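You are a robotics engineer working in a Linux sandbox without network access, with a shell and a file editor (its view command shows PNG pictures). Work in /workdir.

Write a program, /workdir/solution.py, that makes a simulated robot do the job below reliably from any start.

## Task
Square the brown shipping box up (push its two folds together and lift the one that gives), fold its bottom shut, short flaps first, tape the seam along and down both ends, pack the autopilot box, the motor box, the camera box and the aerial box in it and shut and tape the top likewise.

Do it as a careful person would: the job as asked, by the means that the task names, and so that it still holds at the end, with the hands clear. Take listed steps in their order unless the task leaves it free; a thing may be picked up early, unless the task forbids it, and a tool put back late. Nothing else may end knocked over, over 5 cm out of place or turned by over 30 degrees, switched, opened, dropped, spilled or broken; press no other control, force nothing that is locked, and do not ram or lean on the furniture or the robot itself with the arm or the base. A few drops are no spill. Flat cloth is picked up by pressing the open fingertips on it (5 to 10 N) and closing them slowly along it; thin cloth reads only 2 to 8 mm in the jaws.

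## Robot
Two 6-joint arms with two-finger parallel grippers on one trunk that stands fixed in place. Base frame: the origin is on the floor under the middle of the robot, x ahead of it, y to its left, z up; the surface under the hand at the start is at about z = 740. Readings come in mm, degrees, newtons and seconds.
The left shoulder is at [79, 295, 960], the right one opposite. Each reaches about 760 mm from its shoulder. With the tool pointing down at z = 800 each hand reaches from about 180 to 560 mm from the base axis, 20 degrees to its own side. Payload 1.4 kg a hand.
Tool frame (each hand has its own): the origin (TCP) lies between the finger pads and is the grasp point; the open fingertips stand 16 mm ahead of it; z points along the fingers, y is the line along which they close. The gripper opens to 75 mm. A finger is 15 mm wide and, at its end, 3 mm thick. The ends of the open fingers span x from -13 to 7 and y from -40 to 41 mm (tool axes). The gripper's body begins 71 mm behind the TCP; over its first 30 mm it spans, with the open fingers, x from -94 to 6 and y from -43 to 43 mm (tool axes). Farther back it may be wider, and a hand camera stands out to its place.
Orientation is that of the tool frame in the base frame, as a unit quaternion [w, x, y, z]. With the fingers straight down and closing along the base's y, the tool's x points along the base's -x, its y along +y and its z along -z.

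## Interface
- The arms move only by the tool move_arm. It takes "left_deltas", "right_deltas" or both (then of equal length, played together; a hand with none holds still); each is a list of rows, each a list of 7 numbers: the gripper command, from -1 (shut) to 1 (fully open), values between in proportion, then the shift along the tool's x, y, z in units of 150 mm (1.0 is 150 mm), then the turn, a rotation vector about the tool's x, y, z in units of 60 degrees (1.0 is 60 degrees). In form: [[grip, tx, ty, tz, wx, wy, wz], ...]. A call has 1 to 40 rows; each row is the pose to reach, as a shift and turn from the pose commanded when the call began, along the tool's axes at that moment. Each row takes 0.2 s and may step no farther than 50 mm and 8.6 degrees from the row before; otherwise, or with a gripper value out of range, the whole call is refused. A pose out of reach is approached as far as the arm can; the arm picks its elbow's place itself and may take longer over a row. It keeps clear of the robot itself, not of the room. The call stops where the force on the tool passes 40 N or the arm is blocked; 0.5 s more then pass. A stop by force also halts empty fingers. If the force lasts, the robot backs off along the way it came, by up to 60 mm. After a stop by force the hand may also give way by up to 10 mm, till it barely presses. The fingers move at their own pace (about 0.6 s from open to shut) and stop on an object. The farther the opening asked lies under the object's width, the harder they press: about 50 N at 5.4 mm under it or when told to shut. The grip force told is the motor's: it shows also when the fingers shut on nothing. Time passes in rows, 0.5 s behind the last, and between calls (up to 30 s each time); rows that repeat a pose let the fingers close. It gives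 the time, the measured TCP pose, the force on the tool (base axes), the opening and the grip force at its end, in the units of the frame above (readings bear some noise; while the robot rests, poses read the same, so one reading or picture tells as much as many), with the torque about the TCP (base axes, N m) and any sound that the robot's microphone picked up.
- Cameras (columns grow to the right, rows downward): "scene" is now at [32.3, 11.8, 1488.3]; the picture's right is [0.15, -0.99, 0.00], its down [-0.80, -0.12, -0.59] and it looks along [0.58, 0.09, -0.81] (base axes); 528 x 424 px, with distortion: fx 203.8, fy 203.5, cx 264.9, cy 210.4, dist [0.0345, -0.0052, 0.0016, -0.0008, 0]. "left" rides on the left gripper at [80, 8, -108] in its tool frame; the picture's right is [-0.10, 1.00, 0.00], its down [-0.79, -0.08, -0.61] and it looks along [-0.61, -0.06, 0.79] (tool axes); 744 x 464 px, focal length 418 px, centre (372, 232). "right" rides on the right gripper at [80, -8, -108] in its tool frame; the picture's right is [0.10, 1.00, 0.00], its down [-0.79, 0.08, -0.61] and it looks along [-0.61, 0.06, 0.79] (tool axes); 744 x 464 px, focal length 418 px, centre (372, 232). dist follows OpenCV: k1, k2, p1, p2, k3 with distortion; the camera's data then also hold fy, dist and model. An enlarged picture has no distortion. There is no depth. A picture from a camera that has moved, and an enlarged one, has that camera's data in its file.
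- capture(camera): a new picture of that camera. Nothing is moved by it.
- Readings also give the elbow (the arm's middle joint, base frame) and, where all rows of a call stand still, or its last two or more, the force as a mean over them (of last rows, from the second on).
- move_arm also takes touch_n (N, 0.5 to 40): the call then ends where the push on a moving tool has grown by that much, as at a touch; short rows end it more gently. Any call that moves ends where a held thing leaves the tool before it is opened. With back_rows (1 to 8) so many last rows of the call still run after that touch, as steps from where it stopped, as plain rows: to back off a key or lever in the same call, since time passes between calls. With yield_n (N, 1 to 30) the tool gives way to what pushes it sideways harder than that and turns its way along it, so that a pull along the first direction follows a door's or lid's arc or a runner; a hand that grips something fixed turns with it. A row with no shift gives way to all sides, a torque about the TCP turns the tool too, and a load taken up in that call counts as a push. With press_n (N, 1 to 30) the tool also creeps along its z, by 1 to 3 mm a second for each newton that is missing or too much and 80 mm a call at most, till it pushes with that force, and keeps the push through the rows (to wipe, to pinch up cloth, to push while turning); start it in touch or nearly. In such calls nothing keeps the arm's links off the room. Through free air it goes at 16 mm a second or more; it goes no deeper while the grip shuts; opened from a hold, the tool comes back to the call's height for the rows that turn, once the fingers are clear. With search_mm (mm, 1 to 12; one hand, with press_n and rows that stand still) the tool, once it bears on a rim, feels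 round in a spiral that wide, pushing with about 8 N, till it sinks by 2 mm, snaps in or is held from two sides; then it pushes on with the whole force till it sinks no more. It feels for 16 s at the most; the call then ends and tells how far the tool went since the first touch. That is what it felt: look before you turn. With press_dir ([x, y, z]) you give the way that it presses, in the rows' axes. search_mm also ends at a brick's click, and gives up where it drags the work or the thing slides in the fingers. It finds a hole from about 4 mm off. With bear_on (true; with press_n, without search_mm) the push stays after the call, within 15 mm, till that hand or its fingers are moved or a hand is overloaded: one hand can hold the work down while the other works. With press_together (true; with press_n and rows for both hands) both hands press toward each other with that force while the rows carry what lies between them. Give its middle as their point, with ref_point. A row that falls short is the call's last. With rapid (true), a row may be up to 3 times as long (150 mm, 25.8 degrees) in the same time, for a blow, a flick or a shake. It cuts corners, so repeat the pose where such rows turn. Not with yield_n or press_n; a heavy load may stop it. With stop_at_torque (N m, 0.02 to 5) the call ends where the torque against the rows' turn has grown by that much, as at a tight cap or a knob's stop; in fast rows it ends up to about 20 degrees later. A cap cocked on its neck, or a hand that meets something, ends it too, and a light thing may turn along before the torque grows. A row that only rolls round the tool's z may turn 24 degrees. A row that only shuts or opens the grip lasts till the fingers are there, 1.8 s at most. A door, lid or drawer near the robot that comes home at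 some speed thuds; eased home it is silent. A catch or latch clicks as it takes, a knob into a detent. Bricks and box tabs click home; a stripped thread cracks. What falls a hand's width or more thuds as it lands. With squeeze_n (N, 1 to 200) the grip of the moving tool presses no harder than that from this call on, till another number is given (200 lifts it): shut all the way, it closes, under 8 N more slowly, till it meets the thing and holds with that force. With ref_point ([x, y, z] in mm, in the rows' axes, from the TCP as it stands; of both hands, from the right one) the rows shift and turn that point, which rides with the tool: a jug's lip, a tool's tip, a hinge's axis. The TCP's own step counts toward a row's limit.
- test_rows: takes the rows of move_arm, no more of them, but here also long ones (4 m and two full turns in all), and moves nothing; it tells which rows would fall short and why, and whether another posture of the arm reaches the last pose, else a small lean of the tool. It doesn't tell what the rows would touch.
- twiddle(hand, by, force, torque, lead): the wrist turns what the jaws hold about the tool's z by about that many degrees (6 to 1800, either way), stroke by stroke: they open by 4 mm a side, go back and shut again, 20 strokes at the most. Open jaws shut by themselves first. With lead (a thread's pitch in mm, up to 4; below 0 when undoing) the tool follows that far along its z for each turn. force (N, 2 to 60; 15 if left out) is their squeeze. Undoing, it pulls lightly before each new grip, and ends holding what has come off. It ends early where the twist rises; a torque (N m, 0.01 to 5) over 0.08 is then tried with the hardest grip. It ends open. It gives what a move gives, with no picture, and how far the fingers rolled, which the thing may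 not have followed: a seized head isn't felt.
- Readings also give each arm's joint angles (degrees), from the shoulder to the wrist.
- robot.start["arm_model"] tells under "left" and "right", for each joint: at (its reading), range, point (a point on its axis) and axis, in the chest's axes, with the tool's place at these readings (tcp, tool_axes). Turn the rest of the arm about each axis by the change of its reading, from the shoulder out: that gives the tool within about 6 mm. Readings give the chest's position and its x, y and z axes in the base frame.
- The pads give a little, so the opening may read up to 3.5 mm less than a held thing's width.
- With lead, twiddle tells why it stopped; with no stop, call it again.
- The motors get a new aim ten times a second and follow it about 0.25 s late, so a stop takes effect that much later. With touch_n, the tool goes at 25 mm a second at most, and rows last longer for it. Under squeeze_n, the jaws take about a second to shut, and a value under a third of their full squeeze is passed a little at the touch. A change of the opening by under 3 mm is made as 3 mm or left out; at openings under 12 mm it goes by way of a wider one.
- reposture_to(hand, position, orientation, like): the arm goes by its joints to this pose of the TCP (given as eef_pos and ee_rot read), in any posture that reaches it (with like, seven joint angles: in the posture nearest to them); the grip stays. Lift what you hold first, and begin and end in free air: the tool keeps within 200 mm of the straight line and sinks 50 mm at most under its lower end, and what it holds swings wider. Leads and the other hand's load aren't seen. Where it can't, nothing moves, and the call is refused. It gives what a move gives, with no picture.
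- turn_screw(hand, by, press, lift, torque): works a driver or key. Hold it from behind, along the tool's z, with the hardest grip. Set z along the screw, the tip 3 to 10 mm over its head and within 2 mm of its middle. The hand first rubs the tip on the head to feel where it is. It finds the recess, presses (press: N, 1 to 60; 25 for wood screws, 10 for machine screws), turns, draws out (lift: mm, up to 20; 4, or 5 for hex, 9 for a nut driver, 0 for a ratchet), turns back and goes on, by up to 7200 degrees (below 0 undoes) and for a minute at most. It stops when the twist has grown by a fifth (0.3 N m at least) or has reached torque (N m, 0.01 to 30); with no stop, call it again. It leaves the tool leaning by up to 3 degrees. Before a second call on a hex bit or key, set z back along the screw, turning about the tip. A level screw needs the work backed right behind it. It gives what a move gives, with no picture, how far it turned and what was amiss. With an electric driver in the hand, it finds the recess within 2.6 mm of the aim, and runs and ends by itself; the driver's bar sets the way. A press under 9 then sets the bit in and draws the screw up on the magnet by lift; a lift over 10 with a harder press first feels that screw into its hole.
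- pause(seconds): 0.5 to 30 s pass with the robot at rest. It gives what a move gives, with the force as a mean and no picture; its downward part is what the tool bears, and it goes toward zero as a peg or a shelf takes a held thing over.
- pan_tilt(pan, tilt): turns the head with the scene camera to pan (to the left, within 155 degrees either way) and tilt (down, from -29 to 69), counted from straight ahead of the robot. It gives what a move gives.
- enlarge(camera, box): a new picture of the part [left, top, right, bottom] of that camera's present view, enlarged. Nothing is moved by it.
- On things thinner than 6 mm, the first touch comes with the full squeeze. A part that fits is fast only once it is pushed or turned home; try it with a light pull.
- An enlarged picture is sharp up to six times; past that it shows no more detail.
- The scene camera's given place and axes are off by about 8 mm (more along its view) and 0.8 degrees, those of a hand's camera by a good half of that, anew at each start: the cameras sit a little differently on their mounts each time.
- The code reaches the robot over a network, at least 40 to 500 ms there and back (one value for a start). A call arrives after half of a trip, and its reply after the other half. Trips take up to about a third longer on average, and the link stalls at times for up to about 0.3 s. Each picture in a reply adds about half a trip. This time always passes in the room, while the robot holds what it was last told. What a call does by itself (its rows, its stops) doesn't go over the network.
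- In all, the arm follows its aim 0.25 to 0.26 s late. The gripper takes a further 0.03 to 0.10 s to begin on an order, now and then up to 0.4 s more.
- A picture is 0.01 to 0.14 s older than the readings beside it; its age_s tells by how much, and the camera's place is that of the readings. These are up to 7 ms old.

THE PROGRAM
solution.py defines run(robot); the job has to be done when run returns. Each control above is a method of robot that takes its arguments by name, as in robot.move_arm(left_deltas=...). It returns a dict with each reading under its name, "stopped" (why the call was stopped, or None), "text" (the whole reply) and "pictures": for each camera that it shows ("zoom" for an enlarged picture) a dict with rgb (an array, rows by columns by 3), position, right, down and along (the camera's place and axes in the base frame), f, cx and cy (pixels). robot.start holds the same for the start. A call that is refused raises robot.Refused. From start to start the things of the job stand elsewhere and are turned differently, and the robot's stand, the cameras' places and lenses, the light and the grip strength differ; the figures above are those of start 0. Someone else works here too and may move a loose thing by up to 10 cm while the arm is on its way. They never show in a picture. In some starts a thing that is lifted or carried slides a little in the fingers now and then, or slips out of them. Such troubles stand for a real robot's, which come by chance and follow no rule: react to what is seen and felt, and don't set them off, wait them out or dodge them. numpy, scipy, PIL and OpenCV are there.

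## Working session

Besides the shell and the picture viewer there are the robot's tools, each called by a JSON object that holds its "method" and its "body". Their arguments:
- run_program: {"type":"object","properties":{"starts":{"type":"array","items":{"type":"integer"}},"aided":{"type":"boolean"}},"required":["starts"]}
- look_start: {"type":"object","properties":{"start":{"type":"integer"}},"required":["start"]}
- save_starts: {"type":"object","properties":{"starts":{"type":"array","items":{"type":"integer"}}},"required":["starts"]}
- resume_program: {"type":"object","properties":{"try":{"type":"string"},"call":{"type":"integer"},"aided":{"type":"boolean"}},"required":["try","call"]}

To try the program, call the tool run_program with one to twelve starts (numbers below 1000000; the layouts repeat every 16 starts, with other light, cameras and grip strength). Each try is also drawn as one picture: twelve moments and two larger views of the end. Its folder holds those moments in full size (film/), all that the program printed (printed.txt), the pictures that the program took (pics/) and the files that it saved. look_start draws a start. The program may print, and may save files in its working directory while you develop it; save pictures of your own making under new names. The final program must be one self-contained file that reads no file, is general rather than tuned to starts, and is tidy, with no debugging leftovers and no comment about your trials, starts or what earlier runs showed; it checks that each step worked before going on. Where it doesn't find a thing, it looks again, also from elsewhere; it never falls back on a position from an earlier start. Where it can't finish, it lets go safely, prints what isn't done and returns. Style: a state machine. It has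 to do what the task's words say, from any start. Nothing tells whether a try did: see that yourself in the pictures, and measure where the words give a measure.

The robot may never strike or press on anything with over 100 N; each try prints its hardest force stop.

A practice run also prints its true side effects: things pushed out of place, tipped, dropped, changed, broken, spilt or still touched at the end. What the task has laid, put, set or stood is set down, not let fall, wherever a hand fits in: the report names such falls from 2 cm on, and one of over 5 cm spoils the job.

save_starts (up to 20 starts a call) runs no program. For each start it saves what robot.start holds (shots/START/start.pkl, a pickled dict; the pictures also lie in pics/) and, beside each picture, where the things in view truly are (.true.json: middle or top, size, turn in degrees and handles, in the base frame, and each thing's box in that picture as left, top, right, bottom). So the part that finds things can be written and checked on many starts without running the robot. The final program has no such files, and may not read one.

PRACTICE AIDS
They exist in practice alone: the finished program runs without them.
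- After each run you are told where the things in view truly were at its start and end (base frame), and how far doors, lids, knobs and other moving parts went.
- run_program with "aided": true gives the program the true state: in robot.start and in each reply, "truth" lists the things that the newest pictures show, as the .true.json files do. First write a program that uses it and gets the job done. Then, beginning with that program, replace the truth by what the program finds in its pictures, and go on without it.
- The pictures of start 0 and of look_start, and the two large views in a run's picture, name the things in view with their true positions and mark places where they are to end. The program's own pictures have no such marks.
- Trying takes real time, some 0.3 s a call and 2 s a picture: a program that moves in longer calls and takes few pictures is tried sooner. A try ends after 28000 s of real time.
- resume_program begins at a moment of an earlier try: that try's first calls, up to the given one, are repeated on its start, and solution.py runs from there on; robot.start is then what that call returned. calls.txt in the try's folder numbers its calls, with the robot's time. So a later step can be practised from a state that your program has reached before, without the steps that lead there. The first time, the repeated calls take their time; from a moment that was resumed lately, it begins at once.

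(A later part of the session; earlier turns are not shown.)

```bash
cd /workdir && sed -n 291,570p src/c_job.py
```

```text
    def packing_block(self):
        return Block(self.packing, [self.packing.all(corners((-124, 124), (-92, 92), (0, RIM['top'] + FLAP + 8)))])

    def fits(self, grasp, place, blocks):
        """Whether the left hand can come down on a small box at a place, and go up again."""
        down = grasp.aim(place, grasp.wide)
        aims = down, grasp.above(place, grasp.wide)
        return (self.left.leeway(*aims) > 2.5 and (down.p + down.R @ LENS)[2] > TABLE + 34
                and all(np.all(self.left.room(aim, blocks + [PLATE])[1:] > 2) for aim in aims))

    def grasps(self, item, place, blocks):
        """The grasps that the left hand can take on a small box, the straightest first."""
        options = product(range(0, 360, item.period), (0, 15, -15, 30, 42, 50), (0, 8, -8, 16, -16))
        for option in sorted(options, key=lambda o: abs(o[1]) / 5 + abs(o[2])):
            if self.fits(Grasp(item, *option), place, blocks):
                yield Grasp(item, *option)

    def packing_grasp(self, item, place, blocks):
        _, _, tilt, _, along = PACKING[item.name]
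        grasps = [Grasp(item, turn, tilt, 0, along) for turn in range(0, 360, item.period)]
        return next((g for g in grasps if self.fits(g, place, blocks + [self.packing_block()])), None)

    def spots(self, item, keep_off, others):
        """Free places for a small box, with room for the fingers; first those from which it can be packed at once."""
        def awkwardness(place):
            inland = roomy and self.on_table(place, item.form[0] + 110, item.form[1] + 110)
            return place.x + abs(place.y - 265) / 2 + (place.yaw + 90) / 6 - 250 * inland

        roomy, second = self.on_table(Place(470, 370, 0), 220, 100) > 0.95, []
        blocks, margins = [t.block() for t in others], [Block(t.place, [t.footprint(t.place, 33)]) for t in others]
        places = [Place(x, y, yaw) for x in range(280, 680, 10) for y in range(140, 420, 15) for yaw in (-90, 0)]
        for place in sorted(places, key=awkwardness):
            bare, wide = item.footprint(place, 0), item.footprint(place, 33)
            if (all(block.distance(bare).min() > 20 for block in keep_off) and all(m.distance(bare).min() > 0 for m in margins)
                    and all(block.distance(wide).min() > 0 for block in blocks)
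                    and self.on_table(place, item.form[0] + 36, item.form[1] + 36) == 1):
                if self.packing_grasp(item, place, blocks):
                    yield place
                else:
                    second.append(place)
        yield from (place for place in second[::5] if next(self.grasps(item, place, blocks + [self.packing_block()]), None))

    def make_room(self, item):
        """Shifts another small box if that leaves one a place to be packed from. Tells whether it did."""
        flat, keep_off, others = small_box(item.name), [self.box.block()], [t for t in self.loose if t is not item]
        free, best = (next(self.spots(flat, keep_off, things), None) for things in (others, []))
        if not best or free and self.packing_grasp(flat, free, self.blocks(item)):
            return False
        room = Block(best, [flat.footprint(best, 33)])
        return any(self.shift(t, keep_off + [room]) for t in others if room.distance(t.footprint(self.locate(t), 20)).min() == 0)

    def shift(self, item, keep_off):
        """Carries a small box to a free place and lays it flat there. Tells whether there was a way."""
        flat, blocks, places = small_box(item.name), self.blocks(item), []
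        spots = self.spots(flat, keep_off, [t for t in self.loose if t is not item])
        grasps = list(islice(self.grasps(item, item.place, blocks), 3 * item.misses, 3 * item.misses + 6))
        ways = [(g, g.toppling(item, side)) for g in grasps for side in (1, -1)] if item.tipped() else list(zip(grasps, grasps))
        for count in (6, 400):
            places += [spot.moved(0, 0, turn) for spot in islice(spots, count) for turn in range(0, 360, flat.period)]
            for (grasp, laying), place in product(ways, places):
                if self.fits(laying, place, blocks):
                    self.pick(item, grasp)
                    self.put(item, laying, place)
                    item.doubt, item.form = item.forms * item.tipped(), flat.form
                    return True
        return False

    def fetch(self, item):
        """Drags a small box under a fingertip to where it can be grasped. Tells whether there was a way."""
        h, rig, blocks, top = self.left, self.rig, self.blocks(item), item.form[2]

        def tip(place, share, z, press=0.0, pull=0.0):
            point = place.at(0, 0, top + z) + way * share - 6 * unit(way)
            return point_aim(point, lean(h.azimuth(point), tilt) @ rz(roll), SHUT, pull * unit(way) - UP * press)

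        for length, turn in product((70, 110), (0, 25, -25, 50, -50, 90, -90, 135, -135, 180)):
            way = rz(h.azimuth(item.place.p) + turn) @ (-length, 0, 0)
            path = [Place(*(item.place.p + way * share)[:2], item.place.yaw) for share in (0.25, 0.5, 0.75, 1)]
            outlines = np.concatenate([item.solids(place)[0] for place in path])
            if (all(block.distance(outlines).min() > 6 for block in blocks) and self.on_table(path[-1], 110, 110) > 0.9
                    and next(self.grasps(item, path[-1], blocks), None)):
                for tilt, roll in product((10, 25, 40, 50, 58), (0, -90)):
                    aims = [tip(item.place, share, z) for share in (0, 1) for z in (0, 40)]
                    if h.leeway(*aims) > 4 and all(np.all(h.room(aim, blocks) > 8) for aim in aims):
                        self.travel({h: aims[1]})
                        rig.settle(h, tries=1)
                        place = self.sight(item)
                        rig.do({h: tip(place, 0, 14)}, Leg({h: tip(place, 0, -4, 1.5)}, step=5))
                        level = h.point()[2] - TABLE - top
                        rig.do({h: tip(place, 0, level, 4)}, Leg({h: tip(place, 1, level, 4, 1.5)}, step=12),
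                               Leg({h: tip(place, 1, level)}, rows=2), {h: tip(place, 1, 40)})
                        item.place, item.misses = path[-1], 0
                        return True
        return False

    def pick(self, item, grasp):
        h, rig = self.left, self.rig
        self.travel({h: grasp.above(item.place, grasp.wide)})
        rig.settle(h, tries=1)
        down = grasp.aim(self.sight(item), grasp.wide)
        rig.do({h: down.shifted(UP * 36)}, Leg({h: down}, step=12))
        rig.settle(h, tries=2)
        if h.error()[2] < 9:
            rig.do(Leg({h: Aim(grip=SHUT)}, rows=6), squeeze_n=GENTLE)
        if not grasp.holds(h):
            item.doubt = tuple(form for form in item.forms if -5 < h.width - form[1] < 3) or item.forms
            rig.do(Leg({h: Aim(grip=1.0)}, rows=3), {h: down.shifted(UP * 50, 1.0)}, squeeze_n=FIRM)
            raise Trouble('the %s box was missed' % item.name)
        self.held, self.grasp, item.misses = item, grasp, 0
        h.bear(1.2, bulk=grasp.bulk(item))
        rig.do(Leg({h: down.shifted(UP * 50, SHUT)}, step=20))

    def put(self, item, grasp, place):
        h, rig = self.left, self.rig
        down, wide = grasp.aim(place, SHUT), min(gap(grasp.width + 24), grasp.wide)
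        self.travel({h: grasp.above(place, SHUT)})
        rig.do(Leg({h: down.shifted(UP * 10)}, step=16), Leg({h: down.shifted(-UP * 2)}, step=6))
        h.bear()
        item.place, self.held = place, None
        rig.do(Leg({h: Aim(grip=wide)}, rows=3), Leg({h: grasp.above(place, wide)}, step=15), squeeze_n=FIRM)

    def clear(self):
        """Takes the small boxes that are in the way to the left of the table."""
        lane = self.lane()
        self.park(self.left)
        for item in self.loose:
            self.locate(item)
        in_way = [item for item in self.loose
                  if min(block.distance(item.solids()[0]).min() for block in lane) < 12
                  or not (self.packing_grasp(item, item.place, []) or next(self.grasps(item, item.place, [self.packing_block()]), None))]
        if not in_way:
            return 'drag'
        in_way.sort(key=lambda item: -item.place.y)
        if not (any(self.shift(item, lane) for item in in_way) or any(self.fetch(item) for item in in_way)):
            raise Trouble('the %s box cannot be moved out of the way' % in_way[0].name)
        return 'clear'

    # ------------------------------------------------------------ squaring the box up

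    def drag(self):
        """Slides the flat box to the station under the fingertips, stroke by stroke."""
        place = self.find_box()
        if place.near(self.station, 11, 3):
            return 'square'
        start, goal = place.moved(75, 0), self.station.moved(75, 0)
        end = start.toward(goal, min(1.0, 48 / max(abs(wrap(goal.yaw - start.yaw)), 1)))
        holds = self.drag_holds(start, end)
        if not holds:
            end = Place(*start.toward(goal, 0.7).p[:2], start.yaw)
            holds = self.drag_holds(start, end, alone=True)
        if not holds:
            raise Trouble('the flat box is out of reach')

        def tips(share, height, press=0.0, pull=0.0):
            aims = {}
            for h, (spot, tilt) in holds.items():
                tip, way = start.toward(end, share).at(*spot, height), end.at(*spot, 0) - start.at(*spot, 0)
                push = pull * way / max(np.linalg.norm(way), 12) - UP * press
                aims[h] = point_aim(tip, lean(h.azimuth(tip), tilt), SHUT, push)
            return aims

        self.approach(self.box, tips(0, 45))
        self.rig.do(tips(0, 22), Leg(tips(0, 7), step=5), Leg(tips(0, 7, 5), rows=3),
                    *(Leg(tips(share, 7, 5, 3), step=16) for share in (0.15, 0.4, 0.7, 1)), Leg(tips(1, 7, 5, 3), rows=2),
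                    Leg(tips(1, 7, 5), rows=1), Leg(tips(1, 10), rows=2), tips(1, 50))
        self.box.place = end.moved(-75, 0)
        return 'drag'

    def drag_holds(self, start, end, alone=False):
        """Where on the flat box, and how tilted, the fingers are to press."""
        def holds(h, spots):
            for spot in spots:
                tips = [place.at(*spot, z) for place in (start, end) for z in (7, 50)]
                tilts = [t for t in (5, 15, 25, 35, 43) if h.leeway(*(point_aim(p, lean(h.azimuth(p), t)) for p in tips)) > 4]
                if tilts:
                    yield spot, tilts[0], vec(tips[0][1], tips[2][1])

        if alone:
            options = [{h: hold[:2]} for h in self.hands for hold in holds(h, [(0, 0), (40, 0), (-40, 0)])]
            return min(options, key=lambda o: sum(tilt + abs(spot[0]) for spot, tilt in o.values()), default=None)
        spots = list(product((-140, -80, 0, 80, 140), (-90, 0, 90)))
        pairs = [(a, b) for a, b in product(holds(self.left, spots), holds(self.right, spots)) if min(a[2] - b[2]) > 150]
        best = min(pairs, key=lambda p: p[0][1] + p[1][1] + np.linalg.norm(np.add(p[0][0], p[1][0])) / 4, default=None)
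        return best and {self.left: best[0][:2], self.right: best[1][:2]}

    def raising(self, place, shear, force, across_box=0.0):
        """The right fingertip's aim as it pushes the lying box's right wall up to an angle."""
        along, across = vec(cos(shear), 0, sin(shear)), vec(-sin(shear), 0, cos(shear))
        if shear <= 90:
            tip, push = WIDTH * along + (4, 0, -np.interp(shear, [10, 90], [4, 18])), vec(-force, 0, 0)
        else:
            tip, push = 130 * along - 4 * across, force * across
        R = place.R @ ry(np.interp(shear, [30, 100], [-3, 10])) @ rz(90) @ DOWN
        return point_aim(place.at(*tip + (113, across_box, 0)), R, SHUT, place.R @ push)

    def square(self):
        """Pushes the flat box's two folds together and lifts the right one, till its walls stand."""
        left, right, rig = self.left, self.right, self.rig
        place = self.box.place.moved(0, -4)
        tool = {left: place.R @ ry(-33) @ rz(90) @ DOWN, right: place.R @ ry(-3) @ rz(90) @ DOWN}
        level = {left: 0.0, right: 0.0}

        def tip(h, u, z, push=(0, 0, 0)):
            return point_aim(place.at(u, 0, z + level[h]), tool[h], SHUT, place.R @ push)

        def squeeze(force, z):
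            return Leg({left: tip(left, -113, 0, (0.7 * force, 0, -6 - 0.3 * force)),
                        right: tip(right, 263, z, (-force, 0, 0))}, step=12)

        def arc(shear, force):
            return Leg({left: tip(left, -113, 0, (0.7 * force, 0, -min(6, 2 + force) - 0.3 * force)),
                        right: self.raising(place, shear, force)}, step=15)

        self.approach(self.box, {left: tip(left, -127, 40), right: tip(right, 284, 40)})
        rig.do({left: tip(left, -127, 14), right: tip(right, 284, 14)})
        rig.settle(left, right)
        rig.do(Leg({left: tip(left, -127, -3, (0, 0, -6)), right: tip(right, 284, -3, (0, 0, -5))}, step=4))
        level.update({h: np.clip(h.point()[2] - TABLE, -10, 10) for h in self.hands})
        place = place.moved(place.local(left.point())[0] + 113, 0)
        rig.do({right: tip(right, 296, 6)}, Leg({right: tip(right, 263, 4, (-2, 0, 0))}, step=8), squeeze(4, 3), squeeze(8, 2))
        flat = np.linalg.norm(left.point() - right.point())
        rig.do(squeeze(12, 16))
        for lift in (24, 28):
            rig.do(squeeze(26, lift), Leg(squeeze(26, lift + 3).aims, rows=2))
            rig.do(arc(14, 16), arc(22, 12), arc(35, 8))
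            log('   span', flat - np.linalg.norm(left.point() - right.point()))
            if np.linalg.norm(left.point() - right.point()) < flat - 10:
                rig.do(arc(55, 5), arc(75, 3), arc(90, 2), arc(98, 2))
                rig.wait(3)
                rig.do(arc(75, 0), arc(55, 0), arc(35, 0))
                break
            rig.do(arc(20, 8), squeeze(8, 5))
        rig.do(Leg({h: h.aim.shifted(0) for h in self.hands}, rows=2),
               {left: tip(left, -140, 60), right: right.aim.shifted(place.R @ (30, 0, 20))})
        self.box.place, self.box.form = place.moved(0, 4), (45.0, FLAP)
        return 'check_square'

    def check_square(self):
        self.recognise(*((tube, (shear, FLAP)) for shear in (2.0, 25.0, 45.0, 70.0, 90.0)))
        shear = self.box.form[0]
        if shear < 14:
            self.box.form = (2.0, FLAP)
            return 'drag'
        return 'overbend' if shear < 84 else 'stand'

    def overbend(self):
        """Pins the box by a flap and bends its walls far over, so that they spring back to square."""
        left, right, rig = self.left, self.right, self.rig
        place, shear = self.box.place, self.box.form[0]
        tool = lean(place.yaw + 75, 47) @ rz(78)

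        def pin(v, z, force=0.0):
            return {left: point_aim(place.at(5, v, z), tool, SHUT, -UP * force)}

        def push(angle, force, step):
            return Leg({right: self.raising(place, angle, force, -25)}, step=step)

        self.approach(self.box, {**pin(-140, 50), right: push(shear, 0, 0).aims[right].shifted(place.R @ (28, 0, 0))})
        rig.do(pin(-105, 18))
        rig.settle(left, right)
        rig.do(Leg(pin(-105, -4, 2), step=5))
        level = left.point()[2] - TABLE
        rig.do(pin(-105, level, 9))
        for _ in range(2 if shear < 70 else 1):
            rig.do(*(push(angle, 2, 15) for angle in np.linspace(shear, 130, 5)), push(140, 6, 10))
            rig.wait(4)
            snap()
            rig.do(*(push(angle, 0, 22) for angle in (120, 100, 75)))
            shear = 80
        rig.do(Leg(pin(-105, level + 3), rows=2), pin(-115, 24),
               {**pin(-150, 50), right: right.aim.shifted(place.R @ (25, 0, 15))})
        self.box.form = (88.0, FLAP)
        return 'check_square'
```

{"method": "run_program", "body": {"starts": [203,208,212,32], "aided": true}}

```text
start 203: the program ran to its end; ended at 1322 s after 767 calls; force stops 0; side effects: none; picture: runs/093_start203/film.png
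truly, at the start (base frame, mm): autopilot box middle [427.0, 19.0, 755.0], turned -172.0 degrees; brown shipping box inside top [377.0, -229.0, 818.0], turned -101.0 degrees; motor box middle [641.0, 4.0, 760.0], turned -121.0 degrees; camera box middle [499.0, 112.0, 757.0], turned 165.0 degrees; aerial box middle [611.0, 157.0, 755.0], turned -99.0 degrees; brown shipping box front bottom flap middle [333.0, -221.0, 742.0], turned to 0.0 degrees (shut 90.0, open 0.0); brown shipping box left bottom flap middle [343.0, -187.0, 748.0], turned to 0.0 degrees (shut 90.0, open 0.0); brown shipping box left wall middle [427.0, -203.0, 748.0], turned to 2.0 degrees (shut 90.0, open 0.0); brown shipping box back bottom flap middle [305.0, -368.0, 751.0], turned to 0.0 degrees (shut 90.0, open 0.0); brown shipping box back wall middle [392.0, -384.0, 751.0], turned to 178.0 degrees (shut 90.0, open 0.0); brown shipping box front top flap middle [508.0, -254.0, 742.0], turned to 0.0 degrees (shut 90.0, open 0.0); brown shipping box left top flap middle [510.0, -218.0, 748.0], turned to 0.0 degrees (shut 90.0, open 0.0); brown shipping box back top flap middle [480.0, -401.0, 751.0], turned to 0.0 degrees (shut 90.0, open 0.0)
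truly, at the end (base frame, mm): brown shipping box middle [509.0, -60.0, 792.0], turned -39.0 degrees; brown shipping box inside top [461.0, -120.0, 748.0], turned -39.0 degrees; camera box middle [487.0, -186.0, 765.0], turned 143.0 degrees; aerial box middle [531.0, -117.0, 762.0], turned 145.0 degrees
truly, parts that move: brown shipping box front bottom flap turns from 90 (shut) to 0 (open) degrees: 0 at the start, -0.6 to 90.3 on the way, 90 at the end; brown shipping box left bottom flap turns from 90 (shut) to 0 (open) degrees: 0 at the start, -0.7 to 153.4 on the way, 89.7 at the end; brown shipping box left wall turns from 90 (shut) to 0 (open) degrees: 2 at the start, 2 to 135 on the way, 90.3 at the end; brown shipping box back bottom flap turns from 90 (shut) to 0 (open) degrees: 0 at the start, 0 to 90.4 on the way, 90 at the end; brown shipping box back wall turns from 90 (shut) to 0 (open) degrees: 178 at the start, 45 to 178 on the way, 89.7 at the end; brown shipping box front top flap turns from 90 (shut) to 0 (open) degrees: 0 at the start, -7.3 to 90.3 on the way, 90.3 at the end; brown shipping box left top flap turns from 90 (shut) to 0 (open) degrees: 0 at the start, -0.5 to 143.6 on the way, 90 at the end; brown shipping box back top flap turns from 90 (shut) to 0 (open) degrees: 0 at the start, -10.6 to 90.3 on the way, 89.9 at the end
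clear: a move was stopped: stopped in row 3 (left hand): the held thing left the tool; the commanded pose is now the measured one
clear: a move was stopped: stopped in row 5 (left hand): the held thing left the tool; the commanded pose is now the measured one
tape: a move was stopped: stopped in row 4 (right hand): the held thing left the tool; the commanded pose is now the measured one
pack: the shipping box has been moved

start 208: the program ran to its end; ended at 1136 s after 723 calls; force stops 0; side effects: none; picture: runs/093_start208/film.png
truly, at the start (base frame, mm): autopilot box middle [521.0, 154.0, 755.0], turned -159.0 degrees; brown shipping box inside top [435.0, -45.0, 818.0], turned -90.0 degrees; motor box middle [712.0, 251.0, 760.0], turned 121.0 degrees; camera box middle [673.0, 111.0, 757.0], turned 44.0 degrees; aerial box middle [602.0, 276.0, 755.0], turned -121.0 degrees; brown shipping box front bottom flap middle [391.0, -45.0, 742.0], turned to 0.0 degrees (shut 90.0, open 0.0); brown shipping box left bottom flap middle [395.0, -10.0, 748.0], turned to 0.0 degrees (shut 90.0, open 0.0); brown shipping box back bottom flap middle [391.0, -195.0, 751.0], turned to 0.0 degrees (shut 90.0, open 0.0); brown shipping box left wall middle [480.0, -10.0, 748.0], turned to 2.0 degrees (shut 90.0, open 0.0); brown shipping box back wall middle [480.0, -195.0, 751.0], turned to 178.0 degrees (shut 90.0, open 0.0); brown shipping box left top flap middle [565.0, -10.0, 748.0], turned to 0.0 degrees (shut 90.0, open 0.0); brown shipping box front top flap middle [569.0, -45.0, 742.0], turned to 0.0 degrees (shut 90.0, open 0.0); brown shipping box back top flap middle [569.0, -195.0, 751.0], turned to 0.0 degrees (shut 90.0,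 open 0.0)
truly, at the end (base frame, mm): brown shipping box middle [514.0, -57.0, 792.0], turned -39.0 degrees; brown shipping box inside top [466.0, -117.0, 748.0], turned -39.0 degrees; camera box middle [489.0, -183.0, 765.0], turned -32.0 degrees; aerial box middle [534.0, -115.0, 762.0], turned 147.0 degrees
truly, parts that move: brown shipping box front bottom flap turns from 90 (shut) to 0 (open) degrees: 0 at the start, -1 to 90.4 on the way, 90 at the end; brown shipping box left bottom flap turns from 90 (shut) to 0 (open) degrees: 0 at the start, -0.3 to 155.2 on the way, 89.7 at the end; brown shipping box back bottom flap turns from 90 (shut) to 0 (open) degrees: 0 at the start, 0 to 90.4 on the way, 90 at the end; brown shipping box left wall turns from 90 (shut) to 0 (open) degrees: 2 at the start, 2 to 135 on the way, 90.3 at the end; brown shipping box back wall turns from 90 (shut) to 0 (open) degrees: 178 at the start, 45 to 178 on the way, 89.7 at the end; brown shipping box left top flap turns from 90 (shut) to 0 (open) degrees: 0 at the start, -1.5 to 143.6 on the way, 90 at the end; brown shipping box front top flap turns from 90 (shut) to 0 (open) degrees: 0 at the start, -7.5 to 90.3 on the way, 90.3 at the end; brown shipping box back top flap turns from 90 (shut) to 0 (open) degrees: 0 at the start, -10.4 to 90.3 on the way, 89.9 at the end
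pack: the motor box was missed

start 212: the program ran to its end; ended at 1116 s after 681 calls; force stops 0; side effects: none; picture: runs/093_start212/film.png
truly, at the start (base frame, mm): brown shipping box middle [406.0, -73.0, 742.0], turned -60.0 degrees; autopilot box middle [319.0, 166.0, 755.0], turned 80.0 degrees; brown shipping box inside top [367.0, -96.0, 818.0], turned -60.0 degrees; motor box middle [428.0, 309.0, 760.0], turned 86.0 degrees; camera box middle [341.0, 288.0, 757.0], turned -178.0 degrees; aerial box middle [480.0, 168.0, 755.0], turned -115.0 degrees; brown shipping box left bottom flap middle [315.0, -86.0, 748.0], turned to 0.0 degrees (shut 90.0, open 0.0); brown shipping box front bottom flap middle [329.0, -118.0, 742.0], turned to 0.0 degrees (shut 90.0, open 0.0); brown shipping box left wall middle [388.0, -43.0, 748.0], turned to 2.0 degrees (shut 90.0, open 0.0); brown shipping box left top flap middle [461.0, 0.0, 748.0], turned to 0.0 degrees (shut 90.0, open 0.0); brown shipping box back bottom flap middle [405.0, -247.0, 751.0], turned to 0.0 degrees (shut 90.0, open 0.0); brown shipping box front top flap middle [482.0, -28.0, 742.0], turned to 0.0 degrees (shut 90.0, open 0.0); brown shipping box back wall middle [482.0, -202.0, 751.0], turned to 178.0 degrees (shut 90.0, open 0.0); brown shipping box back top flap middle [558.0, -157.0, 751.0], turned to 0.0 degrees (shut 90.0, open 0.0)
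truly, at the end (base frame, mm): brown shipping box middle [506.0, -52.0, 792.0], turned -38.0 degrees; brown shipping box inside top [459.0, -113.0, 748.0], turned -38.0 degrees; camera box middle [481.0, -176.0, 765.0], turned 145.0 degrees; aerial box middle [529.0, -110.0, 762.0], turned -31.0 degrees
truly, parts that move: brown shipping box left bottom flap turns from 90 (shut) to 0 (open) degrees: 0 at the start, -0.1 to 150.9 on the way, 89.7 at the end; brown shipping box front bottom flap turns from 90 (shut) to 0 (open) degrees: 0 at the start, -0.9 to 90.4 on the way, 90 at the end; brown shipping box left wall turns from 90 (shut) to 0 (open) degrees: 2 at the start, 2 to 135 on the way, 90.3 at the end; brown shipping box left top flap turns from 90 (shut) to 0 (open) degrees: 0 at the start, 0 to 143.6 on the way, 90 at the end; brown shipping box back bottom flap turns from 90 (shut) to 0 (open) degrees: 0 at the start, 0 to 90.5 on the way, 90 at the end; brown shipping box front top flap turns from 90 (shut) to 0 (open) degrees: 0 at the start, -7 to 90.3 on the way, 90.3 at the end; brown shipping box back wall turns from 90 (shut) to 0 (open) degrees: 178 at the start, 45 to 178 on the way, 89.7 at the end; brown shipping box back top flap turns from 90 (shut) to 0 (open) degrees: 0 at the start, -10.5 to 90.3 on the way, 90 at the end

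start 32: the program ran to its end; ended at 1325 s after 747 calls; force stops 0; side effects: none; picture: runs/093_start32/film.png
truly, at the start (base frame, mm): brown shipping box middle [480.0, -45.0, 742.0], turned -90.0 degrees; autopilot box middle [521.0, 154.0, 755.0], turned -159.0 degrees; brown shipping box inside top [435.0, -45.0, 818.0], turned -90.0 degrees; motor box middle [712.0, 251.0, 760.0], turned 121.0 degrees; camera box middle [673.0, 111.0, 757.0], turned 44.0 degrees; aerial box middle [602.0, 276.0, 755.0], turned -121.0 degrees; brown shipping box front bottom flap middle [391.0, -45.0, 742.0], turned to 0.0 degrees (shut 90.0, open 0.0); brown shipping box left bottom flap middle [395.0, -10.0, 748.0], turned to 0.0 degrees (shut 90.0, open 0.0); brown shipping box back bottom flap middle [391.0, -195.0, 751.0], turned to 0.0 degrees (shut 90.0, open 0.0); brown shipping box left wall middle [480.0, -10.0, 748.0], turned to 2.0 degrees (shut 90.0, open 0.0); brown shipping box right bottom flap middle [395.0, -230.0, 744.0], turned to -0.0 degrees (shut 90.0, open 0.0); brown shipping box back wall middle [480.0, -195.0, 751.0], turned to 178.0 degrees (shut 90.0, open 0.0); brown shipping box left top flap middle [565.0, -10.0, 748.0], turned to 0.0 degrees (shut 90.0, open 0.0); brown shipping box front top flap middle [569.0, -45.0, 742.0], turned to 0.0 degrees (shut 90.0, open 0.0); brown shipping box back top flap middle [569.0, -195.0, 751.0], turned to 0.0 degrees (shut 90.0, open 0.0)
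truly, at the end (base frame, mm): brown shipping box middle [513.0, -54.0, 792.0], turned -40.0 degrees; brown shipping box inside top [464.0, -113.0, 748.0], turned -40.0 degrees; camera box middle [486.0, -184.0, 765.0], turned -31.0 degrees; aerial box middle [533.0, -110.0, 762.0], turned 143.0 degrees
truly, parts that move: brown shipping box front bottom flap turns from 90 (shut) to 0 (open) degrees: 0 at the start, -1.1 to 90.5 on the way, 90 at the end; brown shipping box left bottom flap turns from 90 (shut) to 0 (open) degrees: 0 at the start, -0.1 to 153.7 on the way, 89.7 at the end; brown shipping box back bottom flap turns from 90 (shut) to 0 (open) degrees: 0 at the start, 0 to 90.4 on the way, 90 at the end; brown shipping box left wall turns from 90 (shut) to 0 (open) degrees: 2 at the start, 2 to 135 on the way, 90.3 at the end; brown shipping box right bottom flap turns from 90 (shut) to 0 (open) degrees: -0 at the start, -0.1 to 155 on the way, 89.7 at the end; brown shipping box back wall turns from 90 (shut) to 0 (open) degrees: 178 at the start, 45 to 178 on the way, 89.7 at the end; brown shipping box left top flap turns from 90 (shut) to 0 (open) degrees: 0 at the start, -0.9 to 143.7 on the way, 90 at the end; brown shipping box front top flap turns from 90 (shut) to 0 (open) degrees: 0 at the start, -8.1 to 90.3 on the way, 90.3 at the end
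pack: the motor box was missed
pack: the camera box does not get to the floor
```

```bash
cd /workdir && sed -n 1,280p src/d_job.py
```

```text
    # ------------------------------------------------------------ turning the box over

    def stand(self):
        """Pinches both near short flaps of the lying box and turns it a quarter over, so that they point up."""
        rig, foot, skew = self.rig, WALL / 2 + self.box.form[1], 58 * cos(self.box.form[0])
        lying = self.box.place.moved(0, max(0.0, 445 - self.box.place.x))

        def pinch(angle, pitch, grip=SHUT, lift=0.0):
            place = lying.moved(skew, 0).toward(STANDING, angle / 90)
            turn = rz(place.yaw + 90) @ ry(angle)
            middle = place.at(0, 0, foot * sin(angle) + 77 * cos(angle) + lift)
            return {h: Aim(middle + turn @ (-108, 111 * h.side, -13), turn @ lean(0, 90 - pitch), grip) for h in self.hands}

        def entering(v, inward, heading, pitch, up=0.0):
            return {h: point_aim(lying.at(skew - h.side * (111 - inward), v, 57 + up),
                                 lean(lying.yaw + 90 - heading * h.side, 90 - pitch), gap(50), at=TIP - (0, 25 * h.side, 0))
                    for h in self.hands}

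        self.approach(self.box, entering(-139, -45, 45, 38, 25))
        rig.do(entering(-139, -10, 45, 35))
        rig.settle(*self.hands)
        rig.do(Leg(entering(-139, 17, 45, 35), step=20), Leg(entering(-120, 22, 32, 30), step=15),
               Leg(entering(-110, 24, 20, 27), step=15), Leg(pinch(0, 27, gap(50)), step=12))
        rig.settle(*self.hands, tries=1)
        rig.do(Leg(pinch(0, 27), rows=4))
        if not all(1.0 < h.width < 9 for h in self.hands):
            raise Trouble('a short flap was missed')
        half = self.choose((45, 42, 39, 36), lambda angle: [pinch(angle, 27, lift=3)])
        pitch = self.choose((-12, -15, -18, -21), lambda pitch: [pinch(90, pitch, lift=9), pinch(half, pitch, lift=3)])
        rig.do(*(pinch(angle, 27, lift=3) for angle in (15, 30, half)))
        for h in self.hands:
            rig.do(Leg({h: pinch(half, 27, gap(14), 3)[h]}, rows=3), {h: pinch(half, pitch, gap(14), 3)[h]})
            rig.settle(h, tries=1)
            rig.do(Leg({h: Aim(grip=SHUT)}, rows=3))
        rig.do(*(pinch(angle, pitch, lift=9) for angle in (60, 75, 90)))
        rig.settle(*self.hands, tries=1)
        rig.do(Leg(pinch(90, pitch, lift=-1), step=5), Leg(pinch(90, pitch, gap(30), -1), rows=3),
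               {h: aim.back(50) for h, aim in pinch(90, pitch, gap(30)).items()})
        return 'check_stand'

    def check_stand(self):
        """Tells whether the box stands or still lies."""
        self.recognise((carton, (RIM['bottom'], 0.0, 0.0, 0.0)), (tube, self.box.form))
        return 'check_square' if self.box.shape is tube else 'short_flaps'

    def turn(self):
        """Turns the shut box between two fingertips till both hands reach its end walls."""
        start = self.find_box()
        if abs(start.yaw + 90) < 37:
            return 'turn_over'
        goal = Place(start.x, start.y, max(start.yaw - 45, -63))

        def tips(share, off, up=0.0):
            place = start.toward(goal, share)
            return {self.left: point_aim(place.at(45, 81 + off, 152 + up), lean(place.yaw, 60, -14)),
                    self.right: point_aim(place.at(-80, -81 - off, 152 + up), lean(place.yaw + 90, 40))}

        self.approach(self.box, tips(0, 24, 50))
        self.rig.do(tips(0, 20), *(Leg(tips(share, 0), step=12) for share in (0, 0.3, 0.6, 1)), tips(1, 0),
                    tips(1, 20), tips(1, 24, 50))
        self.box.place = goal
        return 'turn'

    def turn_over(self):
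        """Lifts the shut box by two fingertips, lets it swing round them, and rolls it on till it stands open end up."""
        back, height, ahead = (36, 74, 0) if self.box.shape is tube else (23, 89, 23)
        rig, start, end = self.rig, self.box.place.moved(0, -back), self.packing.moved(0, ahead)
        edge = Place(336, self.packing.y, -90)

        def pins(place, z, pitch, force=PINNING, wide=0.0):
            aims = {}
            for h in self.hands:
                inward, skew = place.R[:, 0] * h.side, h.side * np.clip(-90 - place.yaw, -35, 35) / 1.9
                R = place.R @ rx(pitch + skew) @ ry(-33 * h.side) @ rz(90 + 15 * h.side) @ DOWN
                aims[h] = point_aim(place.at(0, 0, z) - inward * (113 + wide), R, SHUT, (inward + UP * 0.06) * force, CORNER)
            return Leg(aims, step=10 if force else 25)

        self.approach(self.box, pins(start, 150, 38, 0, 28).aims)
        rig.do(pins(start, height, 38, 0, 18))
        rig.settle(*self.hands)
        rig.do(Leg(pins(start, height, 38, 0).aims, step=10), Leg(pins(start, height, 38).aims, rows=3))
        if abs(np.linalg.norm(self.left.point(CORNER) - self.right.point(CORNER)) - 226) > 28:
            raise Trouble('the fingertips do not hold the box')
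        rig.do(pins(start, height + 26, 38), pins(start.toward(edge.moved(0, 20), 0.2), 150, 25), pins(edge.moved(0, 20), 155, 3))
        snap('hang')
        rig.do(*(pins(edge.moved(0, 132 * sin(angle)), 132 * cos(angle), 3 - angle / 8) for angle in (10, 22, 34, 45)))
        snap('roll')
        rig.do(pins(end, height + 2, 0), pins(end, height + 2, 0), Leg(pins(end, height + 2, 0, 0).aims, rows=2),
               Leg(pins(end, height + 8, 0, 0, 35).aims, step=15))
        self.box.place = self.packing
        return 'check_over'

    def check_over(self):
        """The box has been turned over if its shady inside shows. Else it shows its tape, or it lies on a wall."""
        upright = RIM['top'], 0.0, 0.0, 0.0
        self.recognise((carton, (RIM['bottom'], 90.0, 90.0, 90.0)))
        if self.tape_seen() > 0.5:
            return 'turn'
        view = self.look_for(self.box, self.box.solids()[0], 40)
        light = np.median(view.sample(view.light, self.box.place.all(grid(range(-80, 81, 8), range(15, 61, 5), RIM['bottom']))))
        log('   inside', light)
        if light > -0.55:
            self.recognise((carton, upright), (tube, (90.0, CARD)))
        if self.box.shape is tube:
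            return 'turn_over'
        self.end, self.box.form = 'top', upright
        return 'spread'

    def on_flap(self, place, side, angle, spot, tilt, grip, press=0.0):
        """The left jaws across a long flap that is turned in by an angle, at a spot along it and off its hinge."""
        turn = place.R @ rx(side * angle)
        point = place.at(0, 75 * side, self.box.form[0] - 0.5) + turn @ (spot[0], 0, spot[1])
        return Aim(point, turn @ lean(0, tilt), grip, -UP * press)

    def slide(self, goal):
        """Slides and turns the standing box by its right long flap."""
        h, rig, start, angle = self.left, self.rig, self.box.place, self.box.form[2]

        def pinch(tilt, share, grip, out=0.0, up=0.0):
            return {h: self.on_flap(start.toward(goal, share), -1, angle, (-30, 56 + out), tilt, grip).shifted(UP * up)}

        above = 42, 22 + 60 * abs(sin(angle))
        tilt = self.choose((40, 46, 52, 58, 34), lambda tilt: [pinch(tilt, s, SHUT, *z) for s in (0, 1) for z in ((), above)])
        pinch = partial(pinch, tilt)
        self.approach(self.box, pinch(0, gap(50), *above))
        rig.do(pinch(0, gap(50), 42), Leg(pinch(0, gap(50)), step=20))
        rig.settle(h, tries=2)
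        rig.do(Leg(pinch(0, SHUT), rows=4), *(Leg(pinch(share, SHUT, 2), step=15) for share in (0.3, 0.6, 1)), pinch(1, SHUT))
        rig.settle(h, tries=2)
        rig.do(Leg(pinch(1, gap(46)), rows=3), pinch(1, gap(46), 42), pinch(1, gap(46), *above))
        self.box.place = goal

    def bring_home(self, loose=()):
        """Tells whether the box stands where both hands reach its flaps, and slides it there if not."""
        home = STANDING if self.end == 'bottom' else self.packing
        if self.find_box(loose).near(home, 42, 14):
            return True
        self.slide(home)
        return False

    def spread(self):
        """Bends the long flaps out a little, against each other: one that leans in would stop the short flaps."""
        if not self.bring_home():
            return 'spread'
        place, rim = self.box.place, self.box.form[0]

        def push(angle, force=0.0, up=0.0):
            aims = {}
            for h in self.hands:
                outward = -h.side * place.R[:, 1]
                tip = place.at(0, 0, rim + 58 * cos(angle) + up) + outward * (69 + 58 * sin(angle))
                aims[h] = point_aim(tip, lean(bearing(place.R[:, 0] * h.side) + 20 * h.side, 42), SHUT, outward * force)
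            return aims

        self.approach(self.box, push(-15, up=50))
        self.rig.do(Leg(push(-15), step=20), Leg(push(0), step=10), Leg(push(14, 2.5), step=6))
        self.rig.wait(3)
        snap('spread')
        self.rig.do(Leg(push(-10), step=15), push(-15, up=50))
        return 'short_flaps' if self.end == 'bottom' else 'pack'

    def swivel(self):
        """Brings the box to where both hands can work along its seam."""
        if self.box.form[2] > 80:
            return 'hold'
        unsure = tuple(10 * (5 < angle < 38) for angle in self.box.form[2:])
        if self.find_box((0, 0) + unsure).near(self.taping[self.end], 16, 6):
            return 'long_flaps'
        self.slide(self.taping[self.end])
        return 'swivel'

    # ------------------------------------------------------------ folding the flaps

    def short_flaps(self):
        """Pushes both short flaps in at once, far enough that they stay down."""
        if not self.bring_home((0, 15, 0, 0)):
            return 'short_flaps'
        rig, place, rim, most = self.rig, self.box.place, self.box.form[0], 152 if self.end == 'bottom' else 145

        def push(angle, share=1.0, off=3.0, radius=59.0):
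            aims = {}
            for h in self.hands:
                inward = place.R[:, 0] * h.side
                along, across = inward * sin(angle) + UP * cos(angle), inward * cos(angle) - UP * sin(angle)
                tip = place.at(0, 23, rim - 4) - inward * 108 + along * radius - across * off
                R = lean(bearing(inward), np.interp(angle, [0, 90, 135, 160], [50, 33, 20, 14]), 15 * h.side)
                aims[h] = point_aim(tip, R, SHUT, across * share * crease(angle) / radius)
            return aims

        self.approach(self.box, push(0, 0, 50, 62))
        rig.do(push(0, 0, 18))
        rig.settle(*self.hands)
        for angle in (0, 18, 36, 54, 72, 92, 112, 133, most):
            rig.do(Leg(push(angle), step=12))
            following = all(np.linalg.norm(h.error()) < 23 for h in self.hands)
            if not following:
                break
            for h in self.hands:
                h.correct(0.4, 2.5)
        else:
            rig.wait(4)
        snap()
        for h in self.hands:
            h.bias = np.zeros(6)
        rig.do(*(push(a, share) for a, share in ((120, 0.5), (90, 0), (50, 0)) if a < angle), push(15, 0, 20, 85))
        self.box.reform(1, 0.6 * angle)
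        return 'ready_gun' if following else 'spread'

    def long_flaps(self):
        """Pinches each long flap at its near end and creases it, bearing down so that the box does not tip."""
        h, rig = self.left, self.rig

        def tilted(tilt, angle, grip, back=0.0, press=0.0):
            aim = self.on_flap(self.box.place, side, angle, (-104, 51), tilt, grip, press)
            return {h: aim.back(back) if back else aim}

        for index, side, tilts in ((2, -1, range(72, 53, -2)), (3, 1, range(80, 57, -2))):
            rest = self.box.form[index]
            if rest > 38:
                continue
            ends = (rest, SHUT, 46), (42, SHUT, 46), (74, SHUT)
            pinch = partial(tilted, self.choose(tilts, lambda tilt: [tilted(tilt, *end) for end in ends]))
            self.approach(self.box, pinch(rest, gap(48), 46))
            rig.do(Leg(pinch(rest, gap(48)), step=20))
            rig.settle(h, tries=2)
            rig.do(Leg(pinch(rest, SHUT), rows=4))
            if not 1.0 < h.width < 9:
                raise Trouble('a long flap was missed')
            self.box.reform(index, 22.0)
            rig.do(*(pinch(angle, SHUT, press=press) for angle, press in zip(np.linspace(rest, 74, 4), (4, 8, 8, 8))))
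            rig.wait(4)
            snap()
            creased = h.width > 1.0 and h.error()[2] < 28
            rig.do(pinch(42, SHUT, press=6), Leg(pinch(42, SHUT), rows=2), Leg(pinch(42, gap(19)), rows=3), pinch(42, gap(19), 46))
            if not creased:
                raise Trouble('a long flap was not creased')
            self.box.reform(index, 42.0)
        return 'hold'

    def hold(self):
        """Presses both long flaps shut under the spread fingers of the left hand."""
        h, rig, place, rim = self.left, self.rig, self.find_box(), self.box.form[0]
        if self.box.form[2] > 80 and self.tape_seen() < 0.25:
            self.box.form = (rim, 90.0, 50.0, 50.0)
            place = self.find_box()

        def press(z, opening, force):
            return {h: point_aim(place.at(-56, 0, rim + 1.5 + z), lean(place.yaw, 40), gap(opening), -UP * force)}

        self.approach(self.box, press(90, 75, 0))
        rig.do(press(55, 75, 0))
        rig.settle(h)
        rig.do(Leg(press(38, 75, 5), step=10), Leg(press(24, 58, 12), step=7), Leg(press(3, 46, 18), step=7),
               Leg(press(3, 46, 18), rows=3))
        if abs(h.error()[2]) > 14:
            raise Trouble('the long flaps do not shut')
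        self.box.form = (rim, 90.0, 90.0, 90.0)
        self.glance(self.box)
        return 'tape'

    # ------------------------------------------------------------ the tape gun

    @staticmethod
    def gun_aim(place, jaws, grip):
        return Aim(place.at(*HANDLE + UP * GUN_MIDDLE), place.R @ jaws, grip)

    def take_gun(self, jaws):
        h, rig = self.right, self.rig
        down = self.gun_aim(self.gun.place, jaws, gap(60))
        self.approach(self.gun, {h: down.back(60)})
        rig.settle(h)
        rig.do(Leg({h: down}, step=18))
        rig.settle(h, tries=2)
        if h.error()[2] < 9:
            rig.do(Leg({h: Aim(grip=SHUT)}, rows=4))
        if not 16 < h.width < 28:
            rig.do(Leg({h: Aim(grip=gap(60))}, rows=3), {h: down.back(60)})
            raise Trouble('the tape gun was missed')
        parts = vec([*ROLL, 50], [*ROLLER, 20], [105, -30, 0, 30], [-140, -17, 0, 20], [-95, -17, 0, 20])
```

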